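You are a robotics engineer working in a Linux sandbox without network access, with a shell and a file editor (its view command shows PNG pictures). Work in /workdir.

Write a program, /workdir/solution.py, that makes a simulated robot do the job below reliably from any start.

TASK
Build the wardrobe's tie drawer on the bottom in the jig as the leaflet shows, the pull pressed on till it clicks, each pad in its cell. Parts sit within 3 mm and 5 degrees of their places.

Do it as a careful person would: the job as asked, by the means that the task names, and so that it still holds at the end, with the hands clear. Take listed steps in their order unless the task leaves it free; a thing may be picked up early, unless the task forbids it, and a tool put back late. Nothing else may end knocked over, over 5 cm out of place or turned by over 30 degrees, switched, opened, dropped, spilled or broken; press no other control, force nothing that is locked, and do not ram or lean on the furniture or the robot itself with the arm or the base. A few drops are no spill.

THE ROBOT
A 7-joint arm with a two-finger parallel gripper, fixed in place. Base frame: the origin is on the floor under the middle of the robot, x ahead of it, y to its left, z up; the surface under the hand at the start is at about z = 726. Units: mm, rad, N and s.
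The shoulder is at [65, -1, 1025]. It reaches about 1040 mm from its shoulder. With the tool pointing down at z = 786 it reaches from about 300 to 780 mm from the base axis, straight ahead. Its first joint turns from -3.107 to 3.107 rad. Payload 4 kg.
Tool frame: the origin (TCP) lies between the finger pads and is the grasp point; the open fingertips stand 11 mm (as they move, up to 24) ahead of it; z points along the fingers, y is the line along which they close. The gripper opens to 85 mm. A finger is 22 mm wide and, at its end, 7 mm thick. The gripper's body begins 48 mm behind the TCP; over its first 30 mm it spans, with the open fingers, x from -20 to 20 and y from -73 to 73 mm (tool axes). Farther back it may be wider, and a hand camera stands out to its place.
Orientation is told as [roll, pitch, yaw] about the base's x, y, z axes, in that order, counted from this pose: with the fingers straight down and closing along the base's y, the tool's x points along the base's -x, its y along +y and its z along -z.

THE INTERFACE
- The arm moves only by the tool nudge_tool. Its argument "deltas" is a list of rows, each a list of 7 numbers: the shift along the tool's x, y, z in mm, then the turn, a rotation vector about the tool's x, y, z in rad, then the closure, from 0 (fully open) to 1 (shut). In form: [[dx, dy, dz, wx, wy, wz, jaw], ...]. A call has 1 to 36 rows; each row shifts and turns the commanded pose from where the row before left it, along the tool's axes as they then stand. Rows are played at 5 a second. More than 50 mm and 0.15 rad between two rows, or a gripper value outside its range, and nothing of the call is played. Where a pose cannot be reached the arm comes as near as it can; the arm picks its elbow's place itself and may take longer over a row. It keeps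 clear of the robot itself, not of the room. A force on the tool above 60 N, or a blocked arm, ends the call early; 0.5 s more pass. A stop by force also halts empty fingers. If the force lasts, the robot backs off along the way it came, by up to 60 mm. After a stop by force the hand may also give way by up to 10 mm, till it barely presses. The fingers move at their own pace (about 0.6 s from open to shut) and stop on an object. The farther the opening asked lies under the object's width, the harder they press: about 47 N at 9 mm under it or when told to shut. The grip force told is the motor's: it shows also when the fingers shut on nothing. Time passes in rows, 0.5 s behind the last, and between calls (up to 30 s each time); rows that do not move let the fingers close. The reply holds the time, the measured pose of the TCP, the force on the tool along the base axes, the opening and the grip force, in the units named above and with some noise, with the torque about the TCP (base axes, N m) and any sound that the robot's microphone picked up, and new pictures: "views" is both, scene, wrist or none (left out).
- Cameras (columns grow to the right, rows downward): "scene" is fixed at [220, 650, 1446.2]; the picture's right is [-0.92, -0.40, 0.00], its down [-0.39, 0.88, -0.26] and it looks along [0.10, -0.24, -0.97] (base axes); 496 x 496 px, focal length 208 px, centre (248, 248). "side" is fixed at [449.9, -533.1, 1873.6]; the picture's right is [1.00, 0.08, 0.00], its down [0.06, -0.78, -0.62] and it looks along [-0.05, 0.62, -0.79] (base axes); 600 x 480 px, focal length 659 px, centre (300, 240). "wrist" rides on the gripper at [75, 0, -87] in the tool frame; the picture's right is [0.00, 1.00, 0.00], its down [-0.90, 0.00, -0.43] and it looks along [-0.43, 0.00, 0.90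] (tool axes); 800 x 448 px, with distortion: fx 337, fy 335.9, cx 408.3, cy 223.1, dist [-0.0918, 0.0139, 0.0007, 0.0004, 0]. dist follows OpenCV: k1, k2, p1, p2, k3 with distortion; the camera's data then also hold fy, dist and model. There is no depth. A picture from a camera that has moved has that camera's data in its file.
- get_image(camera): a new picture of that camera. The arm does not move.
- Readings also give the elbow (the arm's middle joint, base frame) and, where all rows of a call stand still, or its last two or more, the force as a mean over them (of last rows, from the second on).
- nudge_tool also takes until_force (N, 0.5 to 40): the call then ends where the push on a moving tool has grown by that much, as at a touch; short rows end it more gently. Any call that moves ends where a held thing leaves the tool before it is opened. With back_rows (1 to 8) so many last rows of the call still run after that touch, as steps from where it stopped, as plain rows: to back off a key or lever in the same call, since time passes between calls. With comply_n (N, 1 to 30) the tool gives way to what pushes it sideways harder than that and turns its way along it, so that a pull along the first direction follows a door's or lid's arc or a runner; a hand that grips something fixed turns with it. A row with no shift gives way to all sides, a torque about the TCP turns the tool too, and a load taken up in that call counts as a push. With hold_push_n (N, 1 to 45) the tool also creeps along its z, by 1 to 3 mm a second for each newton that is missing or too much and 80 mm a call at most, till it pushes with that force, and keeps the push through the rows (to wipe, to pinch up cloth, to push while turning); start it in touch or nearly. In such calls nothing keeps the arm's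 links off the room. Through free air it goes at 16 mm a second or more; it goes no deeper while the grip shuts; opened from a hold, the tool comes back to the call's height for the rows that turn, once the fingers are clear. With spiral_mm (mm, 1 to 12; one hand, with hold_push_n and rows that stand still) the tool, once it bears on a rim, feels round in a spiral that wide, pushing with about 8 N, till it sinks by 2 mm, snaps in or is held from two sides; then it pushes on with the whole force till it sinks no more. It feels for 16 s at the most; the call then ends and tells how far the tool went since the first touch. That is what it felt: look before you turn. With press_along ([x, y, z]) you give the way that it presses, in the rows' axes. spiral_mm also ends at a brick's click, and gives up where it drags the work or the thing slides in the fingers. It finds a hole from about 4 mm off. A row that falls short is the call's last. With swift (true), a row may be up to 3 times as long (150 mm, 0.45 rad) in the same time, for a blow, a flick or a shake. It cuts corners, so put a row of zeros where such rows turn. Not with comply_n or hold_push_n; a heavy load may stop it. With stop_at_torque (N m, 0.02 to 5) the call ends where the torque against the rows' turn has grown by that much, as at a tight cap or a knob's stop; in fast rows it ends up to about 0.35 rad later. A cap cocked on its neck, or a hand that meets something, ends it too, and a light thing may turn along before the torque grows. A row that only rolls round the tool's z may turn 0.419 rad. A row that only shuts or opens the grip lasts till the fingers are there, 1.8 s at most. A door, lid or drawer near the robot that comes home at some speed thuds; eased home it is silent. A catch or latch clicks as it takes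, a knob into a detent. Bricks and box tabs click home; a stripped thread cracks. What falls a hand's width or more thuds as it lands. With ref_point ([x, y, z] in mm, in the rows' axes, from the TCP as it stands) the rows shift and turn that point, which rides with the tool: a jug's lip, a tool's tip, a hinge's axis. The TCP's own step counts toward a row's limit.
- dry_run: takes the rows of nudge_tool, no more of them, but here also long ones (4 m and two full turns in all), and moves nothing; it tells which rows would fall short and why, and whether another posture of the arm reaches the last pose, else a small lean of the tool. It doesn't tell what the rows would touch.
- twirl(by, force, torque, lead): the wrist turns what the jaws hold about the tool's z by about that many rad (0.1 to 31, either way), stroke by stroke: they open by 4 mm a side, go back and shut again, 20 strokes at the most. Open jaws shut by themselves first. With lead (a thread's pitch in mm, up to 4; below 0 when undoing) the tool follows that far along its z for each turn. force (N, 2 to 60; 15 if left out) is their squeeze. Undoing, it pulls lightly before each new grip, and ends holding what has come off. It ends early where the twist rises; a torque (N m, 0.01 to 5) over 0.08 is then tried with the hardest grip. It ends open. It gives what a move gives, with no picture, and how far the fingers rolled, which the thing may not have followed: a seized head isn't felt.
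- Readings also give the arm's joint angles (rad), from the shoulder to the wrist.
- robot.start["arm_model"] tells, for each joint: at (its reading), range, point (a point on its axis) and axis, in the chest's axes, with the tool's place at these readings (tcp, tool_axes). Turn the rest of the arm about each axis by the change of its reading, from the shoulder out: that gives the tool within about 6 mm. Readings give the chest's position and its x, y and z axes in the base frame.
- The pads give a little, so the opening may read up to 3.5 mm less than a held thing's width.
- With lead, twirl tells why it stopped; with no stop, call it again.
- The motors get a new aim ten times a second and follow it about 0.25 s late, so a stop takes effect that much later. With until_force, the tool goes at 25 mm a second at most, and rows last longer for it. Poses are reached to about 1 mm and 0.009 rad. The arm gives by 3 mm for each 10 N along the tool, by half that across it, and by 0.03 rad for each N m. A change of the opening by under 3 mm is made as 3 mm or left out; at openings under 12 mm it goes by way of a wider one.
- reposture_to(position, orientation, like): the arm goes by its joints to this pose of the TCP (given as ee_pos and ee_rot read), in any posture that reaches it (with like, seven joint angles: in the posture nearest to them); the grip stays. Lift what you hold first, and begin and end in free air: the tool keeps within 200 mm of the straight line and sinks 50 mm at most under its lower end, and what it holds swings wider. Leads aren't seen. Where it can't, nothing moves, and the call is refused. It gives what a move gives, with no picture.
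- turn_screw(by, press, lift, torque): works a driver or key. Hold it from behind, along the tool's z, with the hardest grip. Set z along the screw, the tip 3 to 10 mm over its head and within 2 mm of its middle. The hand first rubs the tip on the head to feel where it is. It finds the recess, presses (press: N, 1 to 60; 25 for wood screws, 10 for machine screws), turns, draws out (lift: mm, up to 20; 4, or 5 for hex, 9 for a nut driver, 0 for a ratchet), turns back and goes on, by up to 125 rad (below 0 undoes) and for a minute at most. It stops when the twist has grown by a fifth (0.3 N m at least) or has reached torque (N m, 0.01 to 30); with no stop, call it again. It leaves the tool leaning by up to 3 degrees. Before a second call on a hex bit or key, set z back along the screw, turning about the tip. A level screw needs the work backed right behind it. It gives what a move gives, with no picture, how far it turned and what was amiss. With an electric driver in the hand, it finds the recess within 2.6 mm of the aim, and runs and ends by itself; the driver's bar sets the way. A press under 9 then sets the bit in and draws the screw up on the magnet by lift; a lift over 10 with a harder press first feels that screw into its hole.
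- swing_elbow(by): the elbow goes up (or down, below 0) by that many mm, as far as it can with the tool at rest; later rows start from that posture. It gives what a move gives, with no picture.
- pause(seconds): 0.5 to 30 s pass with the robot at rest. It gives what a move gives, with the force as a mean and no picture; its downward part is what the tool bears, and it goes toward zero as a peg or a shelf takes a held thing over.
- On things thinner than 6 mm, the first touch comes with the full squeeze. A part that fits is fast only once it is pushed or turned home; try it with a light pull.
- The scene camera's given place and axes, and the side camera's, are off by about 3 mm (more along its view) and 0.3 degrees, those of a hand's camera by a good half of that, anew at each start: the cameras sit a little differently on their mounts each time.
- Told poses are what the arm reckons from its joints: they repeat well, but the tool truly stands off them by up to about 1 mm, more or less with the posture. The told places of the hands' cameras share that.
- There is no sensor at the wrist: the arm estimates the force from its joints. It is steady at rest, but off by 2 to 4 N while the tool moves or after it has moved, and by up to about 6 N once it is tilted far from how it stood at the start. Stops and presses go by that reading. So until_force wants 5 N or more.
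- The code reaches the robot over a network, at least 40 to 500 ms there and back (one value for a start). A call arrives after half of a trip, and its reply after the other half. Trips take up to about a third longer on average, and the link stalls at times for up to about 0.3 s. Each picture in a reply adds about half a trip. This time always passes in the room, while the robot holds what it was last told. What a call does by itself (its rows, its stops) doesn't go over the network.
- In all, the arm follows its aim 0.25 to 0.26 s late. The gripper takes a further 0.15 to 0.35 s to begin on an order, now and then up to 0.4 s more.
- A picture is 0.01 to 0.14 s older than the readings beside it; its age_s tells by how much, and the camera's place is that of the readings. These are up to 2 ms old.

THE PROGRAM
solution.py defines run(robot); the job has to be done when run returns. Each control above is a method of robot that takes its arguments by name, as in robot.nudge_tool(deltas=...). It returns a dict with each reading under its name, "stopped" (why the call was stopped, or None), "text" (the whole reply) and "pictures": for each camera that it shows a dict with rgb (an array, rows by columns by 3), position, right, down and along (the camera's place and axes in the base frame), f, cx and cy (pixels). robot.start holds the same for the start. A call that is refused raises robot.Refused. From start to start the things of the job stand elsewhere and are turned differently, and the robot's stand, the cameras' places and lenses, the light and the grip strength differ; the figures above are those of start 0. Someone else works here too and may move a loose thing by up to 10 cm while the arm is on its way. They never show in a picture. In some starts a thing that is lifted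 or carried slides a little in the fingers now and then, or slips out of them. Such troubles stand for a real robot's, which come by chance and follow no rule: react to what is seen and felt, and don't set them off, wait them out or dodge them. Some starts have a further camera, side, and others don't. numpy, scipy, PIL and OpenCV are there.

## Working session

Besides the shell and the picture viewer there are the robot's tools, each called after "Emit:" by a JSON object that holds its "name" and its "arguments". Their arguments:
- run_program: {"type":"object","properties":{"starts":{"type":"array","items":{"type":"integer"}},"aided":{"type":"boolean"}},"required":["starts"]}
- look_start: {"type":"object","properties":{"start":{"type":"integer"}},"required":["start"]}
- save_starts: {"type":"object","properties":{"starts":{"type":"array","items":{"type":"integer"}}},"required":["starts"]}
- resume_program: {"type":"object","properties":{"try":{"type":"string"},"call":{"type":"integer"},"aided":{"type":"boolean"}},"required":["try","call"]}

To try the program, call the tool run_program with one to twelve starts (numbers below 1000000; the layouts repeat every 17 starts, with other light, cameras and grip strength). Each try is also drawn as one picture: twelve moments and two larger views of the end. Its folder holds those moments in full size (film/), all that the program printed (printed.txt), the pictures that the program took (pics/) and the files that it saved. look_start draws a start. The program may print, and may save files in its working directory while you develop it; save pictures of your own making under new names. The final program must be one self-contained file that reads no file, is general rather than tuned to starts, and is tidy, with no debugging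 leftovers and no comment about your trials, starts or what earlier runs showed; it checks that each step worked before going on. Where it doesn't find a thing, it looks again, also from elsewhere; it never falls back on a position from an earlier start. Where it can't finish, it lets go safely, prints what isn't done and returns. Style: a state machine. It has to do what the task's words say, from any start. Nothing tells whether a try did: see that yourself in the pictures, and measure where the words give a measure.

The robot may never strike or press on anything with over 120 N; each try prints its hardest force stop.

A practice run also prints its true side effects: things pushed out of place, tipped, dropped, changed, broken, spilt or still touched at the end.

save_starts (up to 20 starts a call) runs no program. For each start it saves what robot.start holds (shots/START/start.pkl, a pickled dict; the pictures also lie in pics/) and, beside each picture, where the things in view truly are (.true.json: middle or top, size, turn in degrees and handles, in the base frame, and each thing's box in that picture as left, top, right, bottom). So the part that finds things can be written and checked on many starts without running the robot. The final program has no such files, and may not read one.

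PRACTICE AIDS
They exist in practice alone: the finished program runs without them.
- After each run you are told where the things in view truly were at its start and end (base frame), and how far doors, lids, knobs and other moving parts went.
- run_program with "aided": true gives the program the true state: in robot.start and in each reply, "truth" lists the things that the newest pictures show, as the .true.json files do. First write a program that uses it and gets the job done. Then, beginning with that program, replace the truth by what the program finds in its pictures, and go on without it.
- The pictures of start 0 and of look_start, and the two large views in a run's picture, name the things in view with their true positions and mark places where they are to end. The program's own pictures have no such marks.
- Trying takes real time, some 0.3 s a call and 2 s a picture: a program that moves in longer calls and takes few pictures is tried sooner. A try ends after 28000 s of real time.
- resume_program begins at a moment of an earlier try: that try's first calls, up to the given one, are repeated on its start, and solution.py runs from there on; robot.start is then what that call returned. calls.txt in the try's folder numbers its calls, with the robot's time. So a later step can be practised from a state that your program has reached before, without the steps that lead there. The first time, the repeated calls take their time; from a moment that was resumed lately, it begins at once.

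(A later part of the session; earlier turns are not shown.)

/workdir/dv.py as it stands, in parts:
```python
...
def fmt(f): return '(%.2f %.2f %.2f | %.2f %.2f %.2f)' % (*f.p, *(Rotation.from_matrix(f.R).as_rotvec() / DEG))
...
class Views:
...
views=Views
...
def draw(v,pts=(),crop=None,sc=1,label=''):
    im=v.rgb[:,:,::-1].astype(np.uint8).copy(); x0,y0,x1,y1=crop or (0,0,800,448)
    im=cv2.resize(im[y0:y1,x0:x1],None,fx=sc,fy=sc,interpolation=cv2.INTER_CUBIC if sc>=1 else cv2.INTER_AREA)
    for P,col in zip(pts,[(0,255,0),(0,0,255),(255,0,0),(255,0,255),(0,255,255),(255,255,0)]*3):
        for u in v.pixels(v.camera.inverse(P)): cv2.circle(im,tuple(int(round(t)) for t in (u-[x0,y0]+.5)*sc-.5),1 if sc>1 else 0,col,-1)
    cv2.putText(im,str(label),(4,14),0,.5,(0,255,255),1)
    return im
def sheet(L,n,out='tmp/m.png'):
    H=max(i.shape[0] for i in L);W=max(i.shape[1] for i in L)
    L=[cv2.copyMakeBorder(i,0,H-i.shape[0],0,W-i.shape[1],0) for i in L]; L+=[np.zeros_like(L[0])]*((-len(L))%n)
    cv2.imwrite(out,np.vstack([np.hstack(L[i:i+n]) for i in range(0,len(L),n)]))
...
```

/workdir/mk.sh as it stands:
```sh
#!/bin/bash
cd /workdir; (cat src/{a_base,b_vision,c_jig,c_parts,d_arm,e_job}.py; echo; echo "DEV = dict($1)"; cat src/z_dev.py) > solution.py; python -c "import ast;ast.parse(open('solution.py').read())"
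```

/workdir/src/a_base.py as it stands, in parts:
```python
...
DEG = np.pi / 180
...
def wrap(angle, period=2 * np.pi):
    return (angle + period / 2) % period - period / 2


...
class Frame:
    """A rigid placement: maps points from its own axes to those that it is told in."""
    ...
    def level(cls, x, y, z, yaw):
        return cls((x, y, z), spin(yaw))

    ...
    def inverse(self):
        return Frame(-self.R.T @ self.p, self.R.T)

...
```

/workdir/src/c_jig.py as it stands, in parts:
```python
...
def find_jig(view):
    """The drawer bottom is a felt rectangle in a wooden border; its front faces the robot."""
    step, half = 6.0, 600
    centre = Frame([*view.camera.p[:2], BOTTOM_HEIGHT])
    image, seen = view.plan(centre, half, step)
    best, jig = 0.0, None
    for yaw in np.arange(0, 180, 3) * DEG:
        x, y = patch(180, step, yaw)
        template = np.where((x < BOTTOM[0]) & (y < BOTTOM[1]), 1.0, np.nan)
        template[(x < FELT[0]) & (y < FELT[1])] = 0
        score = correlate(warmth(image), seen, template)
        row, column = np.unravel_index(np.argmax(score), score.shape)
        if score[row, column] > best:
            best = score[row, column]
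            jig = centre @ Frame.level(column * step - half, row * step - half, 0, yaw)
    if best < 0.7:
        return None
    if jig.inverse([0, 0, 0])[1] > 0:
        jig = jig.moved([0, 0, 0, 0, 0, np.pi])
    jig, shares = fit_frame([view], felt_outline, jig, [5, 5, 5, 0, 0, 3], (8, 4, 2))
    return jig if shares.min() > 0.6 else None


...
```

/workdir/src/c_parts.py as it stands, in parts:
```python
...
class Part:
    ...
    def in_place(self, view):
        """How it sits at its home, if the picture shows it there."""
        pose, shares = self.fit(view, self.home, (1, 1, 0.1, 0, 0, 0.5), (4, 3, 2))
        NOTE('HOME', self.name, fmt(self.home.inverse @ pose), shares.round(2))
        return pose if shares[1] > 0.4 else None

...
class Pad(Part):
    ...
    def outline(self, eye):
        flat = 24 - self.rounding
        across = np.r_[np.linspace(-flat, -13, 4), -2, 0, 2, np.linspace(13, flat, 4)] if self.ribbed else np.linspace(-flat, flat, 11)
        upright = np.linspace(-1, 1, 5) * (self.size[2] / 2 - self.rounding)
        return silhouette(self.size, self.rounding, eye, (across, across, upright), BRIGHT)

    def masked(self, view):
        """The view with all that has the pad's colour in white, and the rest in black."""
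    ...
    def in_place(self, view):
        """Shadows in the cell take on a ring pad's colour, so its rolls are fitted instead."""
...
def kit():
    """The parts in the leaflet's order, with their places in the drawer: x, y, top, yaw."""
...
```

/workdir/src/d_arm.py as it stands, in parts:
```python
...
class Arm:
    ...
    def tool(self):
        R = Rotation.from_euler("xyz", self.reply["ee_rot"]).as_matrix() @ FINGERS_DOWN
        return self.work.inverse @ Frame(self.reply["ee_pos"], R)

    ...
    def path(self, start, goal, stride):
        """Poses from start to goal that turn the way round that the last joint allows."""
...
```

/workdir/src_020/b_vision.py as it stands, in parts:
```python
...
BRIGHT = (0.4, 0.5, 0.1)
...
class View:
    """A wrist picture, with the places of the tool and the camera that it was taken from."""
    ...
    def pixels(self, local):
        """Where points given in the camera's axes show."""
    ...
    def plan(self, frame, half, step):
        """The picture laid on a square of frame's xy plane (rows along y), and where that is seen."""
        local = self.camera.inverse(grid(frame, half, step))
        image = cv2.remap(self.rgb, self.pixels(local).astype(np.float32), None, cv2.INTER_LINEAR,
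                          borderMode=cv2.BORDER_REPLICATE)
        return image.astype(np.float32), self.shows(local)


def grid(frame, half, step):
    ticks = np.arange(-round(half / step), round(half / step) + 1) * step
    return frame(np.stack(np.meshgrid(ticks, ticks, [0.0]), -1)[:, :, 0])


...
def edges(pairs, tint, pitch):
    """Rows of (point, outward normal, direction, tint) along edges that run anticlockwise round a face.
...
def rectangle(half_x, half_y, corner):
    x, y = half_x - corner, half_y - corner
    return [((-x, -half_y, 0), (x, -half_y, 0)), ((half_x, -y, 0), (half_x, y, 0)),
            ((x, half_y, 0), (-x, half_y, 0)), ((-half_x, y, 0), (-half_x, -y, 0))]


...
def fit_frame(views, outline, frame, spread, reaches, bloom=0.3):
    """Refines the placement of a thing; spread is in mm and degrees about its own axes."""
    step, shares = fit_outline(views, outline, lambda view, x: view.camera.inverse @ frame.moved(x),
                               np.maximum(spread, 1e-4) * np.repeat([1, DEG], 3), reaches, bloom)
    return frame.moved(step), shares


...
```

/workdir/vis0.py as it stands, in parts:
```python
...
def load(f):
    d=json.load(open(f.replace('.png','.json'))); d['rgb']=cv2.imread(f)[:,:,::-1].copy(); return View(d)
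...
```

```bash
cd /workdir; ./mk.sh ""; cp -r src src_022; for s in 80 86; do echo == $s; grep -n "watch cushion" runs/022_start$s/notes.txt | head -30; done; awk '/## lay_pad left watch/{f=1} f' runs/022_start80/notes.txt | cut -c1-170 | head -60
```

```text
== 80
759:## next_part left watch cushion
760:## search left watch cushion
769:## approach left watch cushion
774:## grasp left watch cushion
781:## lay_pad left watch cushion
795:## inspect left watch cushion
798:HOME left watch cushion (-5.37 -4.17 -7.55 | -0.00 0.00 0.06) [0.84 0.23]
800:## nudge_pad left watch cushion
805:## inspect left watch cushion
808:HOME left watch cushion (-5.20 -2.72 -14.06 | -0.00 -0.00 0.52) [0.84 0.77]
810:## recover left watch cushion
814:## find_fallen left watch cushion
826:HOME left watch cushion (0.01 0.47 -8.76 | 0.00 -0.00 0.06) [0.94 0.5 ]
827:## inspect left watch cushion
830:HOME left watch cushion (-4.93 -2.84 -12.91 | -0.00 -0.00 -0.24) [0.81 0.59]
832:## nudge_pad left watch cushion
837:## inspect left watch cushion
840:HOME left watch cushion (-4.75 -2.49 -14.30 | -0.00 -0.00 0.31) [0.84 0.95]
842:## recover left watch cushion
846:## find_fallen left watch cushion
858:HOME left watch cushion (0.49 0.59 -8.69 | -0.00 -0.00 0.23) [1.  0.5]
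859:## inspect left watch cushion
862:HOME left watch cushion (-4.87 -2.31 -14.30 | -0.00 -0.00 0.02) [0.84 0.91]
864:## recover left watch cushion
868:## find_fallen left watch cushion
880:HOME left watch cushion (0.63 1.60 -8.39 | -0.00 -0.00 -0.37) [1.  0.5]
881:## inspect left watch cushion
884:HOME left watch cushion (-4.93 -2.10 -14.39 | -0.00 -0.00 -0.32) [0.84 0.86]
886:## recover left watch cushion
890:## find_fallen left watch cushion
== 86
674:## next_part left watch cushion
675:## search left watch cushion
687:## approach left watch cushion
692:## grasp left watch cushion
698:## recover left watch cushion
702:## approach left watch cushion
707:## search left watch cushion
713:## approach left watch cushion
718:## grasp left watch cushion
725:## lay_pad left watch cushion
726:FORCED left watch cushion 6 26
729:## recover left watch cushion
734:## find_fallen left watch cushion
750:HOME left watch cushion (0.00 0.00 0.00 | 0.00 0.00 0.00) [0. 0.]
751:HOME middle watch cushion (0.00 0.00 0.00 | 0.00 0.00 0.00) [0. 0.]
752:HOME right watch cushion (0.00 0.00 0.00 | 0.00 0.00 0.00) [0. 0.]
753:## salvage left watch cushion
760:## set_down left watch cushion
765:## find_fallen left watch cushion
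777:HOME left watch cushion (0.00 0.00 0.00 | 0.00 0.00 0.00) [0. 0.]
778:HOME middle watch cushion (0.00 0.00 0.00 | 0.00 0.00 0.00) [0. 0.]
779:HOME right watch cushion (0.00 0.00 0.00 | 0.00 0.00 0.00) [0. 0.]
780:## approach left watch cushion
785:## grasp left watch cushion
792:## lay_pad left watch cushion
799:## inspect left watch cushion
802:HOME left watch cushion (-6.12 -2.69 -14.02 | -0.00 0.00 -0.59) [0.34 1.  ]
804:## recover left watch cushion
808:## find_fallen left watch cushion
820:## inspect left watch cushion
## lay_pad left watch cushion
  t=555.8 [-88.7 -61.  111.3] yaw -90.3 [-0.6  0.4] off [-0.9  1.7  2.1] F [-0.  1. -0.] M [-0.11 -0.17  0.07] op 47.9 50.8 J [0.5 0.4 0.1]  
  t=557.2 [-88.1 -61.6 110.8] yaw -89.9 [-0.5  0.3] off [-0.9  1.9  1.6] F [1. 2. 0.] M [-0.34  0.12  0.04] op 47.9 50.7 J [0.5 0.4 0.1]  
  t=558.6 [-88.1 -61.6 110.8] yaw -89.9 [-0.5  0.3] off [-1.   2.3  1.6] F [ 0.  2. -0.] M [-0.29 -0.04  0.  ] op 47.9 51.1 J [0.5 0.4 0.1]  
  t=559.9 [-87.9 -62.1 110.6] yaw -89.9 [-0.5  0.3] off [-0.9  2.   1.4] F [1. 1. 0.] M [-0.12  0.02 -0.02] op 47.9 50.4 J [0.5 0.4 0.1]  
  t=561.3 [-87.7 -61.7 110.8] yaw -89.9 [-0.5  0.3] off [-0.8  2.6  1.6] F [ 1. -0. -1.] M [ 0.09  0.12 -0.01] op 47.9 50.9 J [0.5 0.4 0.1]  
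  t=562.6 [-87.7 -62.1 110.7] yaw -89.9 [-0.5  0.3] off [-0.8  2.3  1.5] F [ 1.  1. -0.] M [-0.04  0.07 -0.05] op 47.9 51.0 J [0.5 0.4 0.1]  
  t=564.0 [-88.2 -63.  110.4] yaw -89.9 [-0.6  0.3] off [-1.3  1.5  1.2] F [-0.  0.  1.] M [-0.01 -0.16 -0.03] op 47.9 51.0 J [0.5 0.4 0.1]  
  t=565.4 [-88.2 -62.8 110.3] yaw -89.9 [-0.6  0.3] off [-1.3  1.7  1.1] F [0. 0. 0.] M [-0.   -0.05 -0.05] op 47.9 50.9 J [0.5 0.4 0.1]  
  t=566.7 [-87.8 -62.6 110.3] yaw -89.9 [-0.6  0.3] off [-1.   1.8  1.1] F [ 0. -0. -1.] M [-0.01  0.01  0.  ] op 47.9 50.4 J [0.5 0.4 0.1]  
  t=569.0 [-87.4 -62.8  71.7] yaw -89.9 [-0.6  0.3] off [-0.6  1.6  1.4] F [-2. -0. -1.] M [ 0.04 -0.27  0.19] op 47.9 50.6 J [0.5 0.4 0.1] {'until_force': 7} 
fall 33.1 (-0.11 -0.35 34.48 | 0.29 0.17 0.06)
  t=570.2 [-87.4 -62.7  71.8] yaw -89.9 [-0.6  0.3] off [-0.6  1.7  1.5] F [-2.  0. -1.] M [ 0.02 -0.28  0.22] op 53.6 0.0 J [0.5 0.4 0.1]  
  t=571.3 [-87.5 -62.4 102. ] yaw -89.9 [-0.5  0.3] off [-0.7  1.8  1.7] F [-0. -1. -0.] M [ 0.18 -0.13  0.13] op 53.6 0.1 J [0.5 0.4 0.1]  
## inspect left watch cushion
  t=573.5 [-87.1 -63.7 115.6] yaw -64.4 [4.2 2.3] off [-1.   1.8  1. ] F [1. 1. 1.] M [-0.07  0.01 -0.02] op 85.2 0.1 J [ 0.4  0.3 -0. ]  
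  view 65
HOME left watch cushion (-5.37 -4.17 -7.55 | -0.00 0.00 0.06) [0.84 0.23]
SITS [ 2.4  -2.16 -0.  ] -2.4
## nudge_pad left watch cushion
  t=577.1 [-82.1 -66.5  75.1] yaw -0.3 [0.  0.2] off [-1.2  1.7  1.4] F [-0.  0. -1.] M [ 0.06 -0.08  0.05] op 0.0 41.1 J [ 0.2  0.5 -0.3]  
  t=579.0 [-81.7 -66.8  56.7] yaw -0.3 [0.  0.2] off [-0.8  1.4  4. ] F [-0. -0.  1.] M [-0.   -0.17  0.16] op 0.0 40.8 J [ 0.2  0.5 -0.3] {'until_force': 6} stopped in r
  t=580.8 [-82.9 -65.4  56.4] yaw -0.4 [-0.1  0. ] off [0.6 0.4 2.7] F [ 3. -3.  8.] M [-0.08 -0.17  0.17] op 0.0 40.0 J [ 0.2  0.5 -0.3]  
  t=582.1 [-85.3 -64.3  83.5] yaw -0.3 [0.1 0.2] off [-1.8  1.5 -0.2] F [-0.  1. -1.] M [-0.06 -0.1   0.08] op 0.0 40.5 J [ 0.2  0.4 -0.3]  
## inspect left watch cushion
  t=585.3 [-87.6 -63.9 115.2] yaw -64.4 [4.5 2.4] off [-1.5  1.6  0.6] F [ 0. -2.  1.] M [0.26 0.02 0.05] op 85.2 0.1 J [ 0.4  0.3 -0.1]  
  view 66
HOME left watch cushion (-5.20 -2.72 -14.06 | -0.00 -0.00 0.52) [0.84 0.77]
TROUBLE it is not seen in its place
## recover left watch cushion
  t=586.3 [-87.2 -63.9 114.8] yaw -64.3 [4.5 2.4] off [-1.1  1.6  0.2] F [ 0. -2.  1.] M [0.27 0.05 0.04] op 85.2 0.2 J [ 0.4  0.3 -0.1]  
  t=587.0 [-87.2 -63.9 114.8] yaw -64.3 [4.5 2.4] off [-1.1  1.6  0.2] F [ 0. -2.  1.] M [0.28 0.04 0.03] op 85.2 0.0 J [ 0.4  0.3 -0.1]  
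  t=588.0 [-86.  -66.4 145.2] yaw -64.4 [4.7 2.4] off [-1.1  1.5  0.7] F [ 0.  2. -0.] M [-0.22 -0.03  0.05] op 85.2 0.0 J [ 0.4  0.2 -0.1]  
## find_fallen left watch cushion
  t=589.1 [-81.  -76.7 191.9] yaw -64.4 [13.5  6.6] off [-1.1  1.4 -0.1] F [ 1.  1. -1.] M [-0.09  0.14  0.08] op 85.2 0.0 J [ 0.4 -0.  -0.1]  
  view 67
  t=590.6 [-146.9 -169.9  192. ] yaw -64.3 [13.6  6.5] off [-0.7  1.2  0. ] F [1. 1. 1.] M [-0.09  0.11  0.03] op 85.2 0.1 J [ 0.6 -0.1 -0.4]  
  view 68
  t=592.8 [ 33.7 -82.6 191.7] yaw -64.4 [13.5  6.6] off [-0.2  1.5 -0.3] F [ 0. -1. -1.] M [ 0.07 -0.01 -0.04] op 85.2 0.0 J [ 0.3 -0.1  0.4]  
  view 69
  t=594.4 [-96.8 -43.2 189.4] yaw -64.6 [22.5 10.9] off [-0.9  1.9 -0. ] F [3. 0. 1.] M [-0.06  0.26  0.24] op 85.2 0.0 J [0.5 0.  0.1]  
  view 70
FALLEN [-88. -62.   0.]
located (-78.85 -61.75 9.99 | 98.97 101.94 38.18) [0.67 0.58]
candidate 0.63 (-102.56 -60.59 34.33 | -36.91 -32.46 86.67)
HOME left watch cushion (0.01 0.47 -8.76 | 0.00 -0.00 0.06) [0.94 0.5 ]
## inspect left watch cushion
  t=599.1 [-87.4 -63.5 115. ] yaw -64.3 [4.4 2.3] off [-1.3  2.   0.4] F [-1. -1.  1.] M [ 0.13 -0.24 -0.1 ] op 85.2 0.0 J [0.6 0.3 0.1]  
  view 71
HOME left watch cushion (-4.93 -2.84 -12.91 | -0.00 -0.00 -0.24) [0.81 0.59]
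SITS [ 1.79 -2.23  0.  ] 0.7
## nudge_pad left watch cushion
  t=602.8 [-83.4 -67.3  73.6] yaw -0.0 [-0.1  0.2] off [-1.2  1.6 -0.1] F [0. 2. 0.] M [-0.16 -0.06  0.03] op 0.0 40.9 J [ 0.3  0.4 -0.2]  
  t=604.8 [-83.2 -66.9  56.6] yaw -0.0 [-0.1  0.2] off [-1.   2.   3.9] F [-0.  1. -1.] M [-0.13 -0.06  0.08] op 0.0 41.4 J [ 0.3  0.5 -0.2] {'until_force': 6} stopped in
  t=606.5 [-83.5 -66.6  56.5] yaw -0.2 [-0.3  0. ] off [ 0.7 -0.1  2.9] F [ 3. -3.  9.] M [-0.21 -0.13  0.1 ] op 0.0 41.0 J [ 0.3  0.5 -0.2]  
  t=608.1 [-85.2 -64.6  83.4] yaw -0.0 [0.  0.2] off [-1.   1.9 -0.2] F [0. 0. 2.] M [-0.06  0.01  0.1 ] op 0.0 40.4 J [ 0.3  0.4 -0.2]  
## inspect left watch cushion
  t=611.2 [-87.4 -63.7 114.9] yaw -64.7 [4.6 2.3] off [-1.3  1.8  0.3] F [-0. -0. -0.] M [ 0.13 -0.18 -0.09] op 85.2 0.0 J [0.5 0.3 0.1]  
  view 72
HOME left watch cushion (-4.75 -2.49 -14.30 | -0.00 -0.00 0.31) [0.84 0.95]
```

```bash
cd /workdir; grep -n "view" runs/022_start86/notes.txt | sed -n 75,95p | tr '\n' ' '; sed -n 799,803p runs/022_start86/notes.txt | cut -c1-150; cat > tmp/g1.py <<'E'
exec(open('dv.py').read().split("if __name__")[0])
L=[]
def truth_pad(v,p):
    T=[t for t in v.truth if ('cushion' if not p.ribbed else 'ring') in t['name']]
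    P=[v.work.inverse@Frame.level(*t['centre'][:2],t['foot_top_z'][1],t['yaw']*DEG) for t in T]
    return min(P,key=lambda q:np.linalg.norm(q.p-p.home.p))
if __name__=='__main__':
  for a in sys.argv[1:]:
    run,k,n=a.split(':'); v=Views(run)[int(k)]; p=kit()[int(n)]
    q=truth_pad(v,p); print(a,fmt(p.home.inverse@q))
    c=v.pixels(v.camera.inverse(p.home.p)).astype(int); crop=(max(0,c[0]-90),max(0,c[1]-80),c[0]+90,c[1]+80)
    o=q(p.outline(q.inverse(v.camera.p))[:,:3])
    L+=[draw(v,[o],crop,2.5,a),draw(p.masked(v),[o],crop,2.5,a)]
  sheet(L,4)
E
python tmp/g1.py 022_start80:65:10 022_start80:66:10 022_start80:67:10 022_start86:$(awk 'NR>=799 && /  view/{print $2; exit}' runs/022_start86/notes.txt):10
```

```text
822:  view 74 831:  view 75 833:  view 76 835:  view 77 837:  view 78 843:  view 79 852:  view 80 854:  view 81 856:  view 82 859:  view 83 875:  view 84 877:  view 85 879:  view 86 881:  view 87 887:  view 88 896:  view 89 898:  view 90 900:  view 91 902:  view 92 908:  view 93 917:  view 94 ## inspect left watch cushion
  t=619.9 [-86.2 -66.  113.9] yaw -82.0 [5.1 0.8] off [ 1.  -0.2 -0.7] F [ 1.  2. -2.] M [-0.13  0.06 -0.03] op 85.0 0.0 J [0.2 0.2 0.1]  
  view 69
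HOME left watch cushion (-6.12 -2.69 -14.02 | -0.00 0.00 -0.59) [0.34 1.  ]
TROUBLE it is not seen in its place
022_start80:65:10 (-0.24 -0.45 -1.19 | 0.00 0.00 179.75)
022_start80:66:10 (-2.23 1.55 -1.19 | 0.00 0.00 179.75)
022_start80:67:10 (-2.23 1.55 -1.19 | 0.00 0.00 179.75)
022_start86:69:10 (0.94 1.09 -0.39 | -0.00 0.00 -89.96)
```

View /workdir/tmp/m.png

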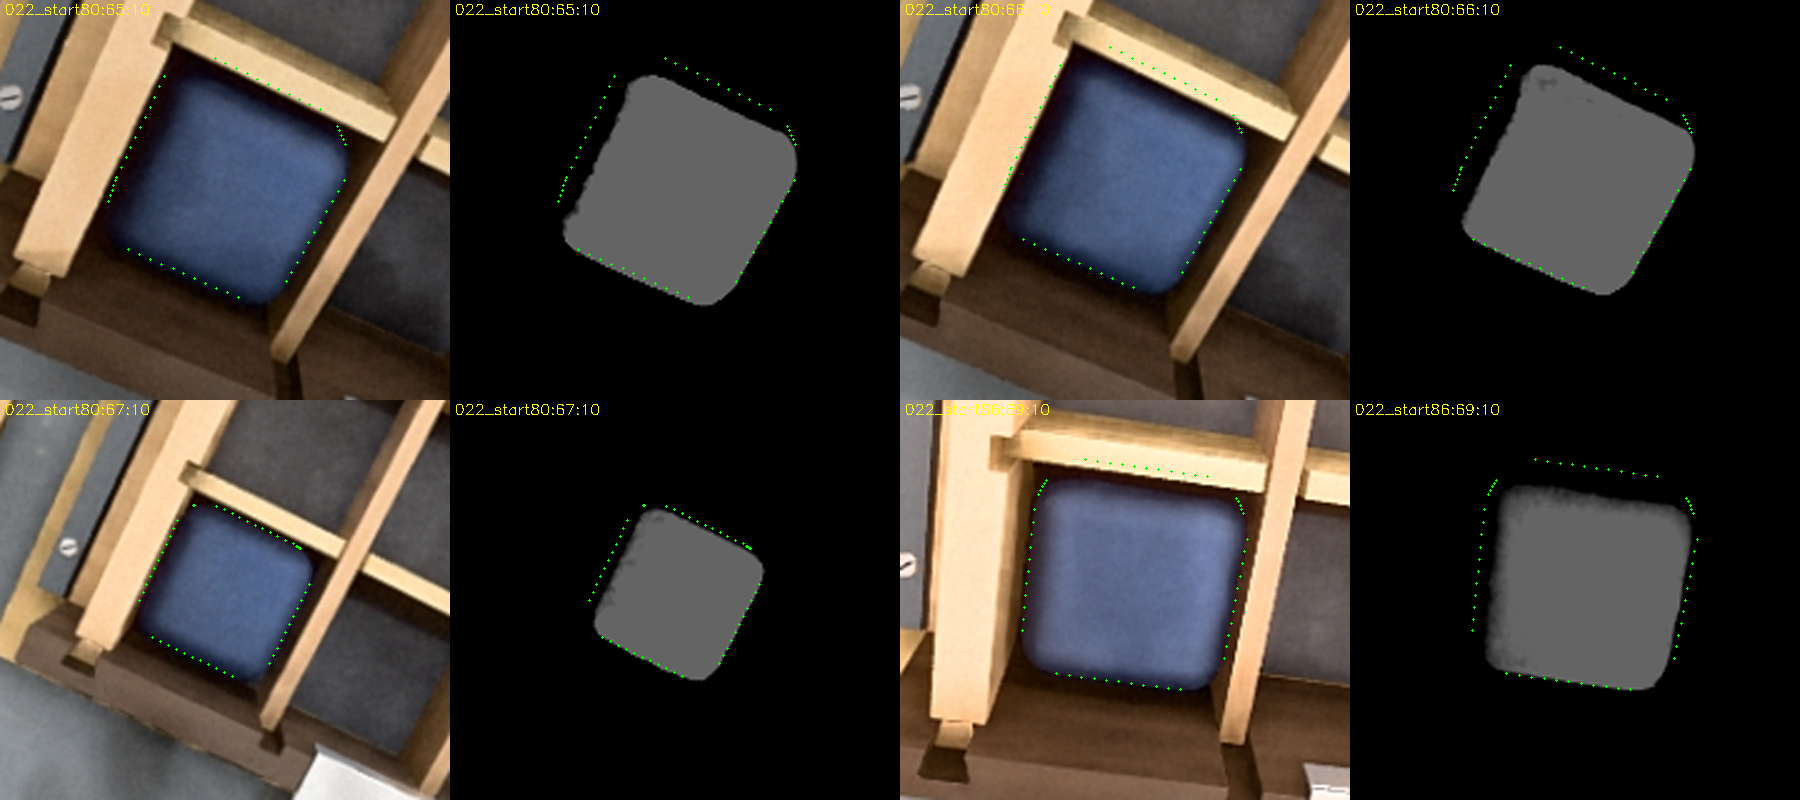

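```bash
cd /workdir; cat > tmp/g2.py <<'E'
exec(open('dv.py').read().split("if __name__")[0])
import re,os
D=[]
for d in sorted(glob.glob('runs/0[12]*_start*')):
    if not os.path.exists(d+'/views.pkl') or not os.path.exists(d+'/notes.txt'): continue
    L=open(d+'/notes.txt').read().split('\n'); name=None; prev=None; items=[]; last=None
    for l in L:
        if l.startswith('## '):
            prev,last=last,l.split()[1]; name=' '.join(l.split()[2:]) if last=='inspect' and ('cushion' in l or 'pad' in l) else None
        m=re.match(r'  view (\d+)',l)
        if m and name: items.append((int(m.group(1)),name,prev))
    if not items: continue
    V=Views(d.split('/')[1])
    for k,name,prev in items:
        try: v=V[k]
        except Exception as e: continue
        if not v.truth: continue
        p=[p for p in kit() if p.name==name]
        if not p: continue
        p=p[0]
        T=[t for t in v.truth if ('cushion' if not p.ribbed else 'ring') in t['name']]
        if not T: continue
        P=[(v.work.inverse@Frame.level(*t['centre'][:2],t['foot_top_z'][1],t['yaw']*DEG),t.get('tilt')) for t in T]
        q,tilt=min(P,key=lambda q:np.linalg.norm(q[0].p-p.home.p))
        e=q.p-p.home.p; a=wrap(q.yaw,np.pi/2)/DEG
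        s=v.camera.p-p.home.p
        D.append(dict(run=d.split('/')[1],k=k,name=name,prev=prev,e=e,a=a,tilt=tilt,sight=s))
pickle.dump(D,open('tmp/pads.pkl','wb'))
print(len(D))
F=[d for d in D if d['prev']=='lay_pad']
print('first looks',len(F))
for n in [p.name for p in kit()[10:]]:
    E=np.array([[*d['e'],d['a']] for d in F if d['name']==n]); print(n,len(E),E.mean(0).round(2),E.std(0).round(2))
for d in F:
    if np.hypot(*d['e'][:2])>2 or abs(d['a'])>3 or abs(d['e'][2])>1.8: print(d['run'],d['k'],d['name'],d['e'].round(1),round(d['a'],1),d['tilt'])
print(np.round(np.percentile([np.hypot(*d['sight'][:2]) for d in F],[10,30,50,70,90,100])))
E
python tmp/g2.py
```

```text
118
first looks 92
left watch cushion 24 [ 0.19  0.25 -0.16  0.15] [1.18 1.52 0.71 0.47]
middle watch cushion 19 [ 0.23  0.2  -0.03  0.24] [0.74 0.93 0.68 0.44]
right watch cushion 17 [ 0.    0.37  0.09 -0.03] [0.68 0.65 0.59 0.5 ]
near ring pad 17 [-0.27  0.37  0.09  0.39] [0.91 1.14 0.59 0.61]
far ring pad 15 [-0.16  0.44  0.09 -0.03] [0.99 1.14 0.62 1.02]
013_start34 140 far ring pad [ 2.8 -1.   0.5] -0.1 0
013_start40 87 near ring pad [ 2.5 -0.1 -0.7] 1.1 0
013_start40 95 far ring pad [ 1.  -2.7 -0.7] 1.1 0
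013_start41 70 right watch cushion [-2.   0.5  0.3] -0.0 0
013_start41 76 near ring pad [-1.7  1.4  0.3] -0.0 0
013_start41 134 far ring pad [-1.7  1.7  0.3] -0.0 0
013_start43 59 left watch cushion [-0.1  2.5  0.5] -0.0 0
015_start41 6 left watch cushion [-0.2  2.7  0.3] 1.0 0
015_start41 14 middle watch cushion [-0.7  2.7  0.3] 1.0 0
015_start41 20 right watch cushion [-0.5  1.9  0.3] 1.0 0
015_start41 26 near ring pad [-1.   3.6  0.3] -0.0 0
016_start41 14 left watch cushion [1.9 4.8 0.3] -0.0 0
017_start47 69 near ring pad [-0.5 -2.1  0.6] 2.0 0
017_start48 54 left watch cushion [ 1.7 -3.3 -0.3] -0.1 0
017_start51 85 far ring pad [-0.4  2.1 -0.3] -3.0 0
022_start83 56 left watch cushion [ 2.4 -1.9  0.8] 0.0 0
022_start88 77 left watch cushion [-2.5 -1.  -1.3] 0.1 0
[31. 32. 32. 33. 36. 67.]
```

```bash
cd /workdir; cat > tmp/g3.py <<'E'
exec(open('dv.py').read().split("if __name__")[0])
D=pickle.load(open('tmp/pads.pkl','rb')); cache={}
out=[]
for d in D:
    if d['run'] not in cache: cache={d['run']:Views(d['run'])}
    v=cache[d['run']][d['k']]; v.truth=None; d['v']=dict(v.__dict__); d['v']['tool']=(v.tool.p,v.tool.R); d['v']['camera']=(v.camera.p,v.camera.R); d['v']['work']=None
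pickle.dump(D,open('tmp/pads2.pkl','wb'))
E
python tmp/g3.py; cat > tmp/g4.py <<'E'
exec(open('dv.py').read().split("if __name__")[0])
D=pickle.load(open('tmp/pads2.pkl','rb'))
for d in D:
    v=View.__new__(View); v.__dict__.update(d['v']); v.tool=Frame(*v.tool); v.camera=Frame(*v.camera); d['v']=v
    d['p']=[p for p in kit() if p.name==d['name']][0]
D=[d for d in D if abs(d['e'][2])<2 and np.hypot(*d['e'][:2])<7]
def report(fn,show=1.2):
    for rib in (0,1):
        E=[]
        for d in D:
            if d['p'].ribbed!=rib: continue
            q=fn(d['p'],d['v'])
            if q is None: print('  NONE',d['run'],d['k'],d['name']); continue
            e=[*(q.p-d['p'].home.p-d['e'])[:2],wrap(q.yaw-d['a']*DEG,np.pi/2)/DEG]; E.append(e)
            if np.hypot(*e[:2])>show: print('  ',d['run'],d['k'],d['name'],'true',d['e'].round(1),'err',np.round(e,1),'sight',d['sight'].round())
        E=np.array(E); print('ring' if rib else 'cushion',len(E),E.mean(0).round(2),E.std(0).round(2))
if __name__=='__main__':
    report(lambda p,v:p.in_place(v))
    L=[]
    for d in [d for d in D if not d['p'].ribbed][::2]:
        p=d['p']; im=d['v'].plan(Frame(p.home.p+[*d['e'][:2],-7]),36,.33)[0][::-1,:,::-1]
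        im=np.uint8(255*(im/255)**.6).copy(); cv2.putText(im,d['run'][1:3]+'/'+d['run'][9:]+':'+str(d['k']),(2,12),0,.45,(0,255,255),1); L.append(im)
    sheet(L,8)
E
python tmp/g4.py
```

```text
   013_start40 74 right watch cushion true [ 1.   0.3 -0.7] err [-1.   1.1 -0. ] sight [  4.  35. 193.]
   013_start41 64 middle watch cushion true [-0.7  1.3  0.3] err [ 0.4 -1.5 -0.2] sight [ -6.  35. 197.]
   013_start41 70 right watch cushion true [-2.   0.5  0.3] err [ 1.  -0.9 -0.4] sight [ -3.  35. 196.]
   013_start43 59 left watch cushion true [-0.1  2.5  0.5] err [ 1.1 -0.9  0.3] sight [-18.  31. 196.]
   015_start41 14 middle watch cushion true [-0.7  2.7  0.3] err [ 0.6 -1.1 -1.2] sight [ -6.  32. 180.]
   015_start41 20 right watch cushion true [-0.5  1.9  0.3] err [ 1.  -0.8 -1.1] sight [ -2.  32. 180.]
  NONE 016_start41 14 left watch cushion
   017_start46 62 left watch cushion true [-1.5  0.2  0.9] err [ 1.5 -0.2  0.1] sight [-28.  57. 173.]
   017_start51 59 left watch cushion true [-0.2  0.2 -0.3] err [ 1.8 -0.6  0.2] sight [-17.  28. 183.]
   017_start51 61 left watch cushion true [ 0.5 -0.5 -0.3] err [ 1.5 -0.4  0.4] sight [-18.  28. 183.]
   017_start51 62 left watch cushion true [-2.3  2.4 -0.3] err [ 1.  -1.   0.3] sight [-17.  28. 183.]
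   017_start52 56 left watch cushion true [-0.  -0.1 -0.1] err [ 0.3 -1.3  0.6] sight [ -8.  62. 172.]
   017_start53 60 middle watch cushion true [-0.1  0.8  0.2] err [-0.  -1.2 -0.3] sight [ -3.  31. 184.]
   017_start53 65 right watch cushion true [-0.7  0.7  0.2] err [-0.1 -1.6 -0. ] sight [ -1.  33. 183.]
   017_start54 69 right watch cushion true [ 0.1  0.4 -0.5] err [-0.2 -1.2  0.2] sight [ -4.  32. 183.]
   017_start55 62 left watch cushion true [-1.5  0.5  1.1] err [ 1.4 -0.3  0.1] sight [-12.  29. 178.]
   022_start80 65 left watch cushion true [-0.2 -0.5 -1.2] err [ 2.6 -1.7 -2.2] sight [-30.  60. 178.]
  NONE 022_start80 66 left watch cushion
   022_start80 71 left watch cushion true [-2.2  1.6 -1.2] err [ 4.  -3.8  1. ] sight [-31.  60. 178.]
  NONE 022_start80 72 left watch cushion
  NONE 022_start80 77 left watch cushion
  NONE 022_start80 82 left watch cushion
  NONE 022_start80 87 left watch cushion
  NONE 022_start80 92 left watch cushion
  NONE 022_start80 97 left watch cushion
  NONE 022_start80 102 left watch cushion
  NONE 022_start80 107 left watch cushion
  NONE 022_start80 112 left watch cushion
   022_start83 56 left watch cushion true [ 2.4 -1.9  0.8] err [ 1.9 -1.  -0.1] sight [-16.  28. 181.]
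   022_start83 57 left watch cushion true [-1.2  0.2  0.8] err [ 1.4 -0.8  0. ] sight [-15.  28. 181.]
   022_start83 67 middle watch cushion true [1.1 0.3 0.8] err [-0.8 -1.3 -0.2] sight [-12.  28. 181.]
   022_start83 78 right watch cushion true [0.6 0.3 0.8] err [-1.  -1.2 -0.2] sight [ -9.  30. 180.]
  NONE 022_start86 69 left watch cushion
  NONE 022_start86 74 left watch cushion
  NONE 022_start86 79 left watch cushion
  NONE 022_start86 88 left watch cushion
  NONE 022_start86 93 left watch cushion
   022_start88 77 left watch cushion true [-2.5 -1.  -1.3] err [ 1.1 -0.9 -0.3] sight [-13.  28. 183.]
   022_start88 78 left watch cushion true [-2.5  0.  -1.3] err [ 1.4 -0.8 -0.5] sight [-12.  27. 184.]
cushion 66 [ 0.25 -0.63 -0.16] [0.91 0.66 0.49]
   013_start34 140 far ring pad true [ 2.8 -1.   0.5] err [-1.4  0.9  0.1] sight [ -2.  36. 195.]
   013_start40 95 far ring pad true [ 1.  -2.7 -0.7] err [-0.9  1.7  0.4] sight [  6.  32. 194.]
   017_start49 69 near ring pad true [-0.1 -0.4 -0.6] err [-0.6  1.5  0. ] sight [ -4.  30. 182.]
   017_start53 73 near ring pad true [-1.1  0.9  0.2] err [-0.3 -1.3 -0.1] sight [  4.  32. 183.]
   017_start54 75 near ring pad true [ 0.7  0.2 -0.5] err [-0.7 -1.3 -0.1] sight [  1.  32. 182.]
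ring 36 [-0.13 -0.04 -0.05] [0.55 0.7  0.31]
```

View /workdir/tmp/m.png

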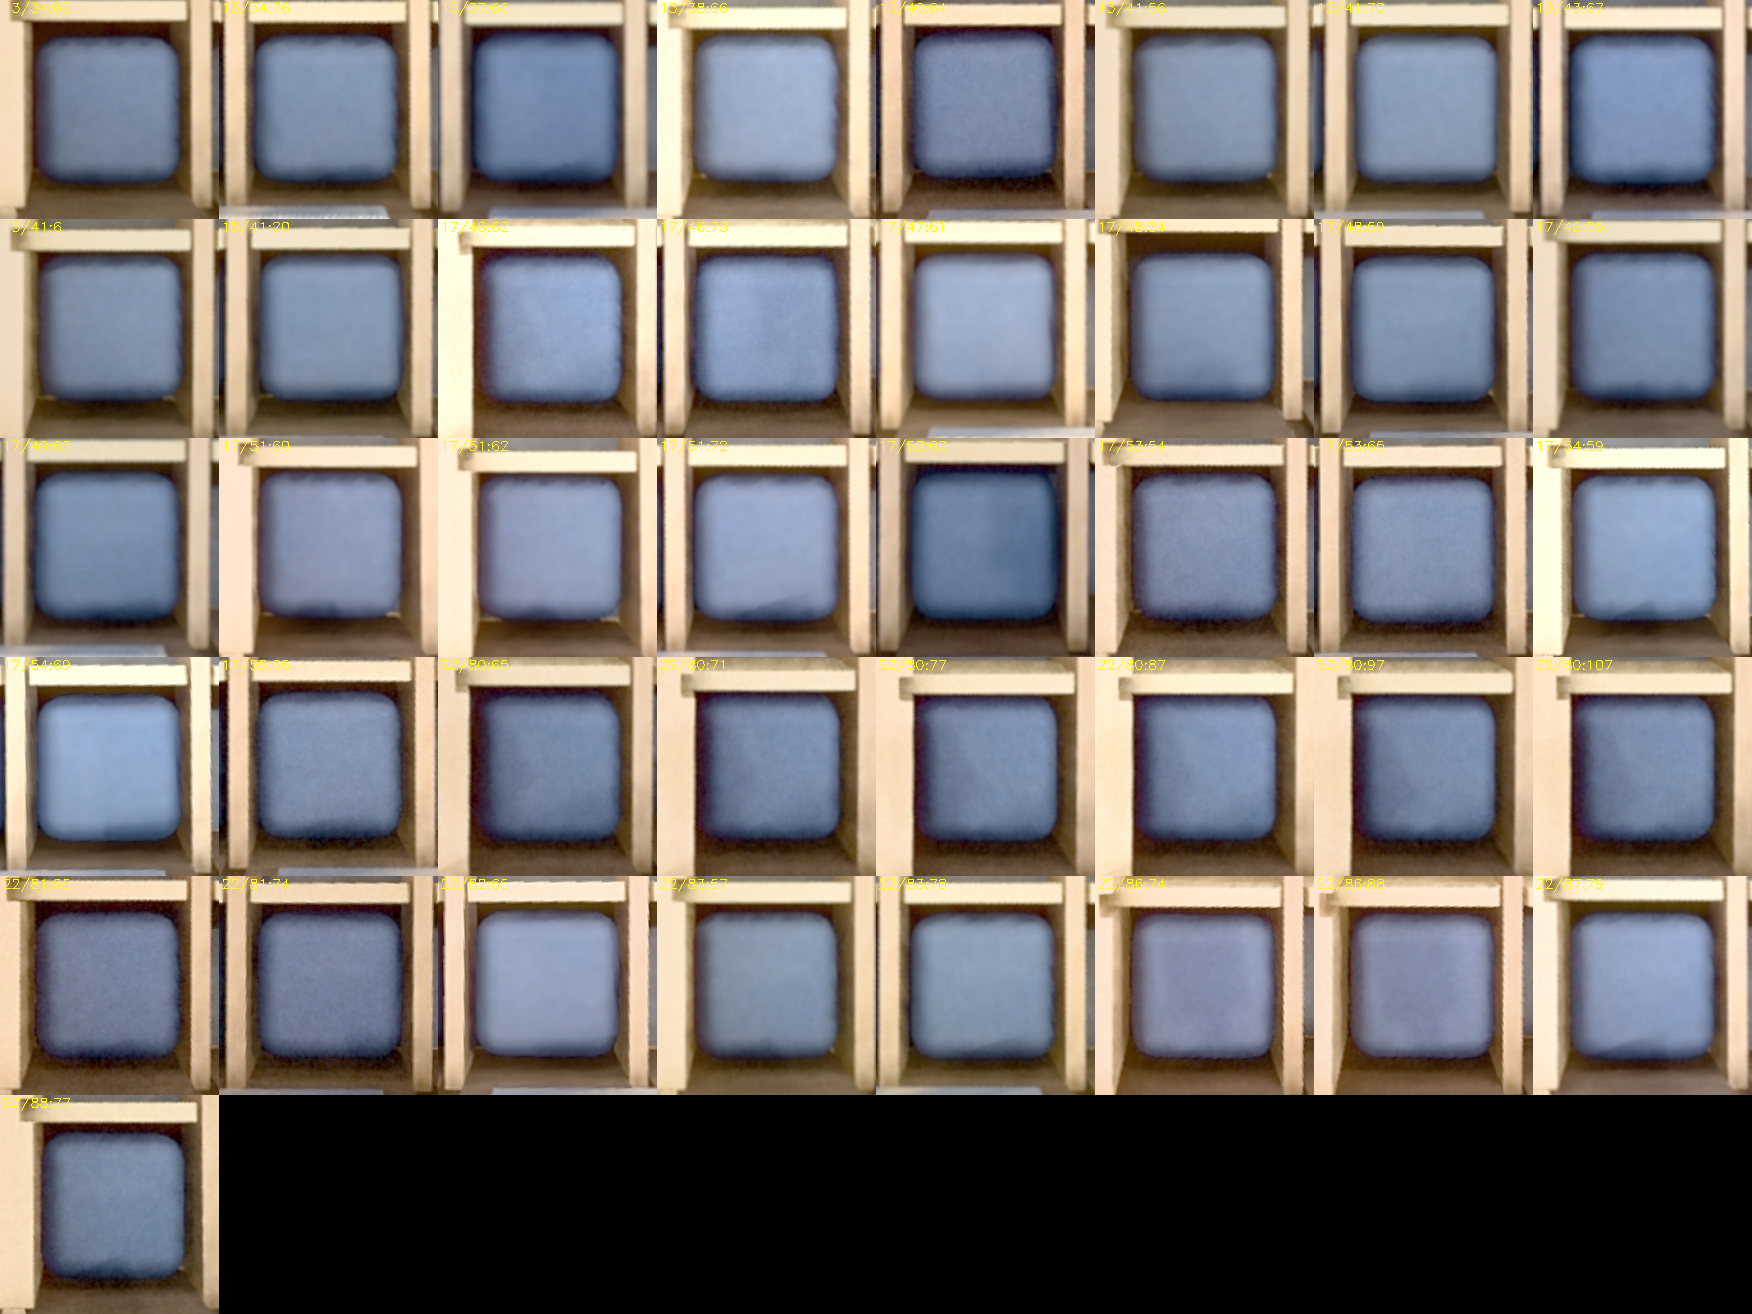

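```bash
cd /workdir; cat > tmp/g5.py <<'E'
exec(open('tmp/g4.py').read().split("if __name__")[0])
def mk(mix,c,zz,half=24,gain=100,bloom=1.0,reaches=(12,6,3,2),sg=.7):
    rim=edges(np.add(rectangle(half,half,10),(0,0,-zz)),BRIGHT,1.5)
    def fn(p,v):
        im=np.log(cv2.GaussianBlur(v.rgb.astype(np.float32),(0,0),sg)+c)@np.float32(mix)
        m=copy(v); m.rgb=np.repeat((gain*im)[...,None],3,2)
        q,s=fit_frame([m],lambda e:rim,p.home,(3,3,.1,0,0,3),reaches,bloom=bloom); S.append(s)
        return q
    return fn
def rep(fn,rib,show=9,label=''):
    E=[]; S.clear()
    for d in D:
        if d['p'].ribbed!=rib or (d['run'] in('022_start80','022_start86') and d['k']>75): continue
        q=fn(d['p'],d['v']); e=[*(q.p-d['p'].home.p-d['e'])[:2],wrap(q.yaw-d['a']*DEG,np.pi/2)/DEG]; E.append(e)
        if np.hypot(*e[:2])>show: print('  ',d['run'],d['k'],d['name'],'true',d['e'].round(1),'err',np.round(e,1),'sight',d['sight'].round(),S[-1].round(2))
    E=np.array(E); print(label,len(E),E.mean(0).round(2),E.std(0).round(2),'max',np.abs(E).max(0).round(1),'shares',np.min(S,0).round(2),np.mean(S,0).round(2))
S=[]
if __name__=='__main__':
  for mix in ((0,-1,1),(-.5,-.5,1),(-1,0,1),(-.3,-.5,1),(.3,-1.3,1)):
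    for c in (4,12):
        rep(mk(mix,c,9.3),0,label=(mix,c))
E
python tmp/g5.py
```

```text
Traceback (most recent call last):
  File "/workdir/tmp/g5.py", line 1, in <module>
    exec(open('tmp/g4.py').read().split("if __name__")[0])
    ~~~~^^^^^^^^^^^^^^^^^^^^^^^^^^^^^^^^^^^^^^^^^^^^^^^^^^
  File "<string>", line 1
    exec(open('dv.py').read().split("
                                    ^
SyntaxError: unterminated string literal (detected at line 1)
```

```bash
cd /workdir; sed -i '1s/.*/exec(open("tmp\/g4.py").read().split("\\nif __name__")[0])/' tmp/g5.py; python tmp/g5.py
```

```text
((0, -1, 1), 4) 71 [ 0.18  0.22 -0.16] [0.96 0.71 0.54] max [5.1 2.  2.4] shares [0.03 0.  ] [0.96 0.46]
((0, -1, 1), 12) 71 [ 0.16  0.05 -0.18] [0.95 0.66 0.52] max [5.1 1.8 2. ] shares [0.05 0.  ] [0.96 0.65]
((-0.5, -0.5, 1), 4) 71 [ 0.19  0.17 -0.16] [0.96 0.69 0.49] max [5.1 1.8 1.5] shares [0.11 0.  ] [0.98 0.63]
((-0.5, -0.5, 1), 12) 71 [ 0.17 -0.   -0.1 ] [0.96 0.64 0.43] max [5.1 1.8 1.1] shares [0.16 0.03] [0.98 0.82]
((-1, 0, 1), 4) 71 [ 0.18  0.08 -0.13] [0.97 0.7  0.46] max [5.  1.9 1.2] shares [0.47 0.05] [0.98 0.74]
((-1, 0, 1), 12) 71 [ 0.15 -0.09 -0.09] [0.95 0.65 0.43] max [5.  1.9 1.2] shares [0.47 0.24] [0.97 0.89]
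((-0.3, -0.5, 1), 4) 71 [ 0.21  0.21 -0.13] [0.95 0.7  0.46] max [5.  1.9 1.3] shares [0.13 0.  ] [0.98 0.65]
((-0.3, -0.5, 1), 12) 71 [ 0.18  0.02 -0.07] [0.95 0.66 0.43] max [5.  1.9 1.1] shares [0.18 0.05] [0.97 0.85]
((0.3, -1.3, 1), 4) 71 [ 0.18  0.1  -0.15] [0.97 0.79 0.52] max [5.2 2.5 2.4] shares [0. 0.] [0.93 0.35]
((0.3, -1.3, 1), 12) 71 [ 0.15  0.1  -0.17] [0.96 0.71 0.55] max [5.2 2.  2.3] shares [0. 0.] [0.93 0.51]
```

```bash
cd /workdir; cat > tmp/g6.py <<'E'
exec(open("tmp/g5.py").read().split("\nif __name__")[0])
rep(mk((-.5,-.5,1),12,9.3),0,show=1.3)
for r in ('013_start41','017_start51','022_start80','022_start83','022_start88'):
    V=Views(r); m=V.meta[-1]; W=Frame(*m['work'])
    print(r,[(t['name'],t['centre'],W.inverse(t['centre']).round(1)) for t in m['truth'] if t['name']=='drawer bottom'])
E
python tmp/g6.py
```

```text
   013_start40 64 middle watch cushion true [ 1.5  0.2 -0.7] err [-0.2  1.3 -0.8] sight [  0.  35. 193.] [1.   0.97]
   013_start40 74 right watch cushion true [ 1.   0.3 -0.7] err [-1.2  1.7 -0.1] sight [  4.  35. 193.] [1. 1.]
   013_start41 70 right watch cushion true [-2.   0.5  0.3] err [ 1.   0.8 -0.5] sight [ -3.  35. 196.] [1.  0.5]
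   016_start41 14 left watch cushion true [1.9 4.8 0.3] err [-5.1 -1.8 -0.4] sight [ -9.  31. 180.] [0.47 0.5 ]
   017_start46 62 left watch cushion true [-1.5  0.2  0.9] err [ 1.5  0.4 -0.4] sight [-28.  57. 173.] [0.95 0.37]
   017_start51 60 left watch cushion true [-2.3  0.9 -0.3] err [1.2 0.6 0.8] sight [-18.  28. 183.] [1. 1.]
   017_start51 62 left watch cushion true [-2.3  2.4 -0.3] err [ 1.5 -0.7  0.4] sight [-17.  28. 183.] [1. 1.]
   017_start55 62 left watch cushion true [-1.5  0.5  1.1] err [ 1.5  0.3 -0.4] sight [-12.  29. 178.] [1.   0.89]
   022_start80 66 left watch cushion true [-2.2  1.6 -1.2] err [ 1.7 -0.8  0.2] sight [-31.  59. 178.] [1. 1.]
   022_start80 71 left watch cushion true [-2.2  1.6 -1.2] err [ 1.7 -0.8  0.1] sight [-31.  60. 178.] [1. 1.]
   022_start80 72 left watch cushion true [-2.2  2.6 -1.2] err [ 1.5 -1.5  0.1] sight [-30.  60. 178.] [1. 1.]
   022_start88 77 left watch cushion true [-2.5 -1.  -1.3] err [ 1.8 -0.2 -0.2] sight [-13.  28. 183.] [1.   0.71]
   022_start88 78 left watch cushion true [-2.5  0.  -1.3] err [ 1.8 -0.2  0.2] sight [-12.  27. 184.] [1.   0.89]
 71 [ 0.17 -0.   -0.1 ] [0.96 0.64 0.43] max [5.1 1.8 1.1] shares [0.16 0.03] [0.98 0.82]
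013_start41 [('drawer bottom', [396.0, 403.0, 736.0], array([-0.2,  0.1, -4.7]))]
017_start51 [('drawer bottom', [289.0, 438.0, 736.0], array([-0.3, -0.9, -5.3]))]
022_start80 [('drawer bottom', [415.0, 55.0, 736.0], array([ 0.3,  0.2, -6.2]))]
022_start83 [('drawer bottom', [325.0, 474.0, 736.0], array([ 0.1,  0.5, -4.2]))]
022_start88 [('drawer bottom', [465.0, 55.0, 736.0], array([-0.3,  0.2, -6.3]))]
```

```bash
cd /workdir; cat > tmp/g7.py <<'E'
exec(open("tmp/g5.py").read().split("\nif __name__")[0])
import matplotlib; matplotlib.use('Agg'); import matplotlib.pyplot as plt
sel=[d for d in D if not d['p'].ribbed and (d['run'],d['k']) in [('017_start51',59),('017_start51',60),('017_start51',62),('022_start88',77),('022_start80',65),('022_start80',66),('022_start83',56),('013_start40',74),('013_start41',70),('022_start86',69)]]
fig,ax=plt.subplots(len(sel),4,figsize=(17,1.7*len(sel)))
for i,d in enumerate(sel):
    p=d['p']; im=d['v'].plan(Frame(p.home.p+[*d['e'][:2],-9.3+d['e'][2]]),32,.25)[0]; n=len(im)//2
    for j,name in enumerate(('+x','+y','-x','-y')):
        pr=np.rot90(im,j)[n-44:n+44,n+60:].mean(0); t=15+np.arange(len(pr))*.25
        for c in range(3): ax[i,j].plot(t,np.log(pr[:,c]+6)-3,'rgb'[c],lw=.7)
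        ax[i,j].plot(t,2*np.log(pr+12)@[-.5,-.5,1],'k'); ax[i,j].axvline(24); ax[i,j].set_title(f"{d['run']}:{d['k']} {name} {d['e'].round(1)}",fontsize=8,pad=1); ax[i,j].grid()
plt.tight_layout(); plt.savefig('tmp/m.png',dpi=90)
E
python tmp/g7.py
```

```text
Traceback (most recent call last):
  File "/workdir/tmp/g7.py", line 2, in <module>
    import matplotlib; matplotlib.use('Agg'); import matplotlib.pyplot as plt
    ^^^^^^^^^^^^^^^^^
ModuleNotFoundError: No module named 'matplotlib'
```

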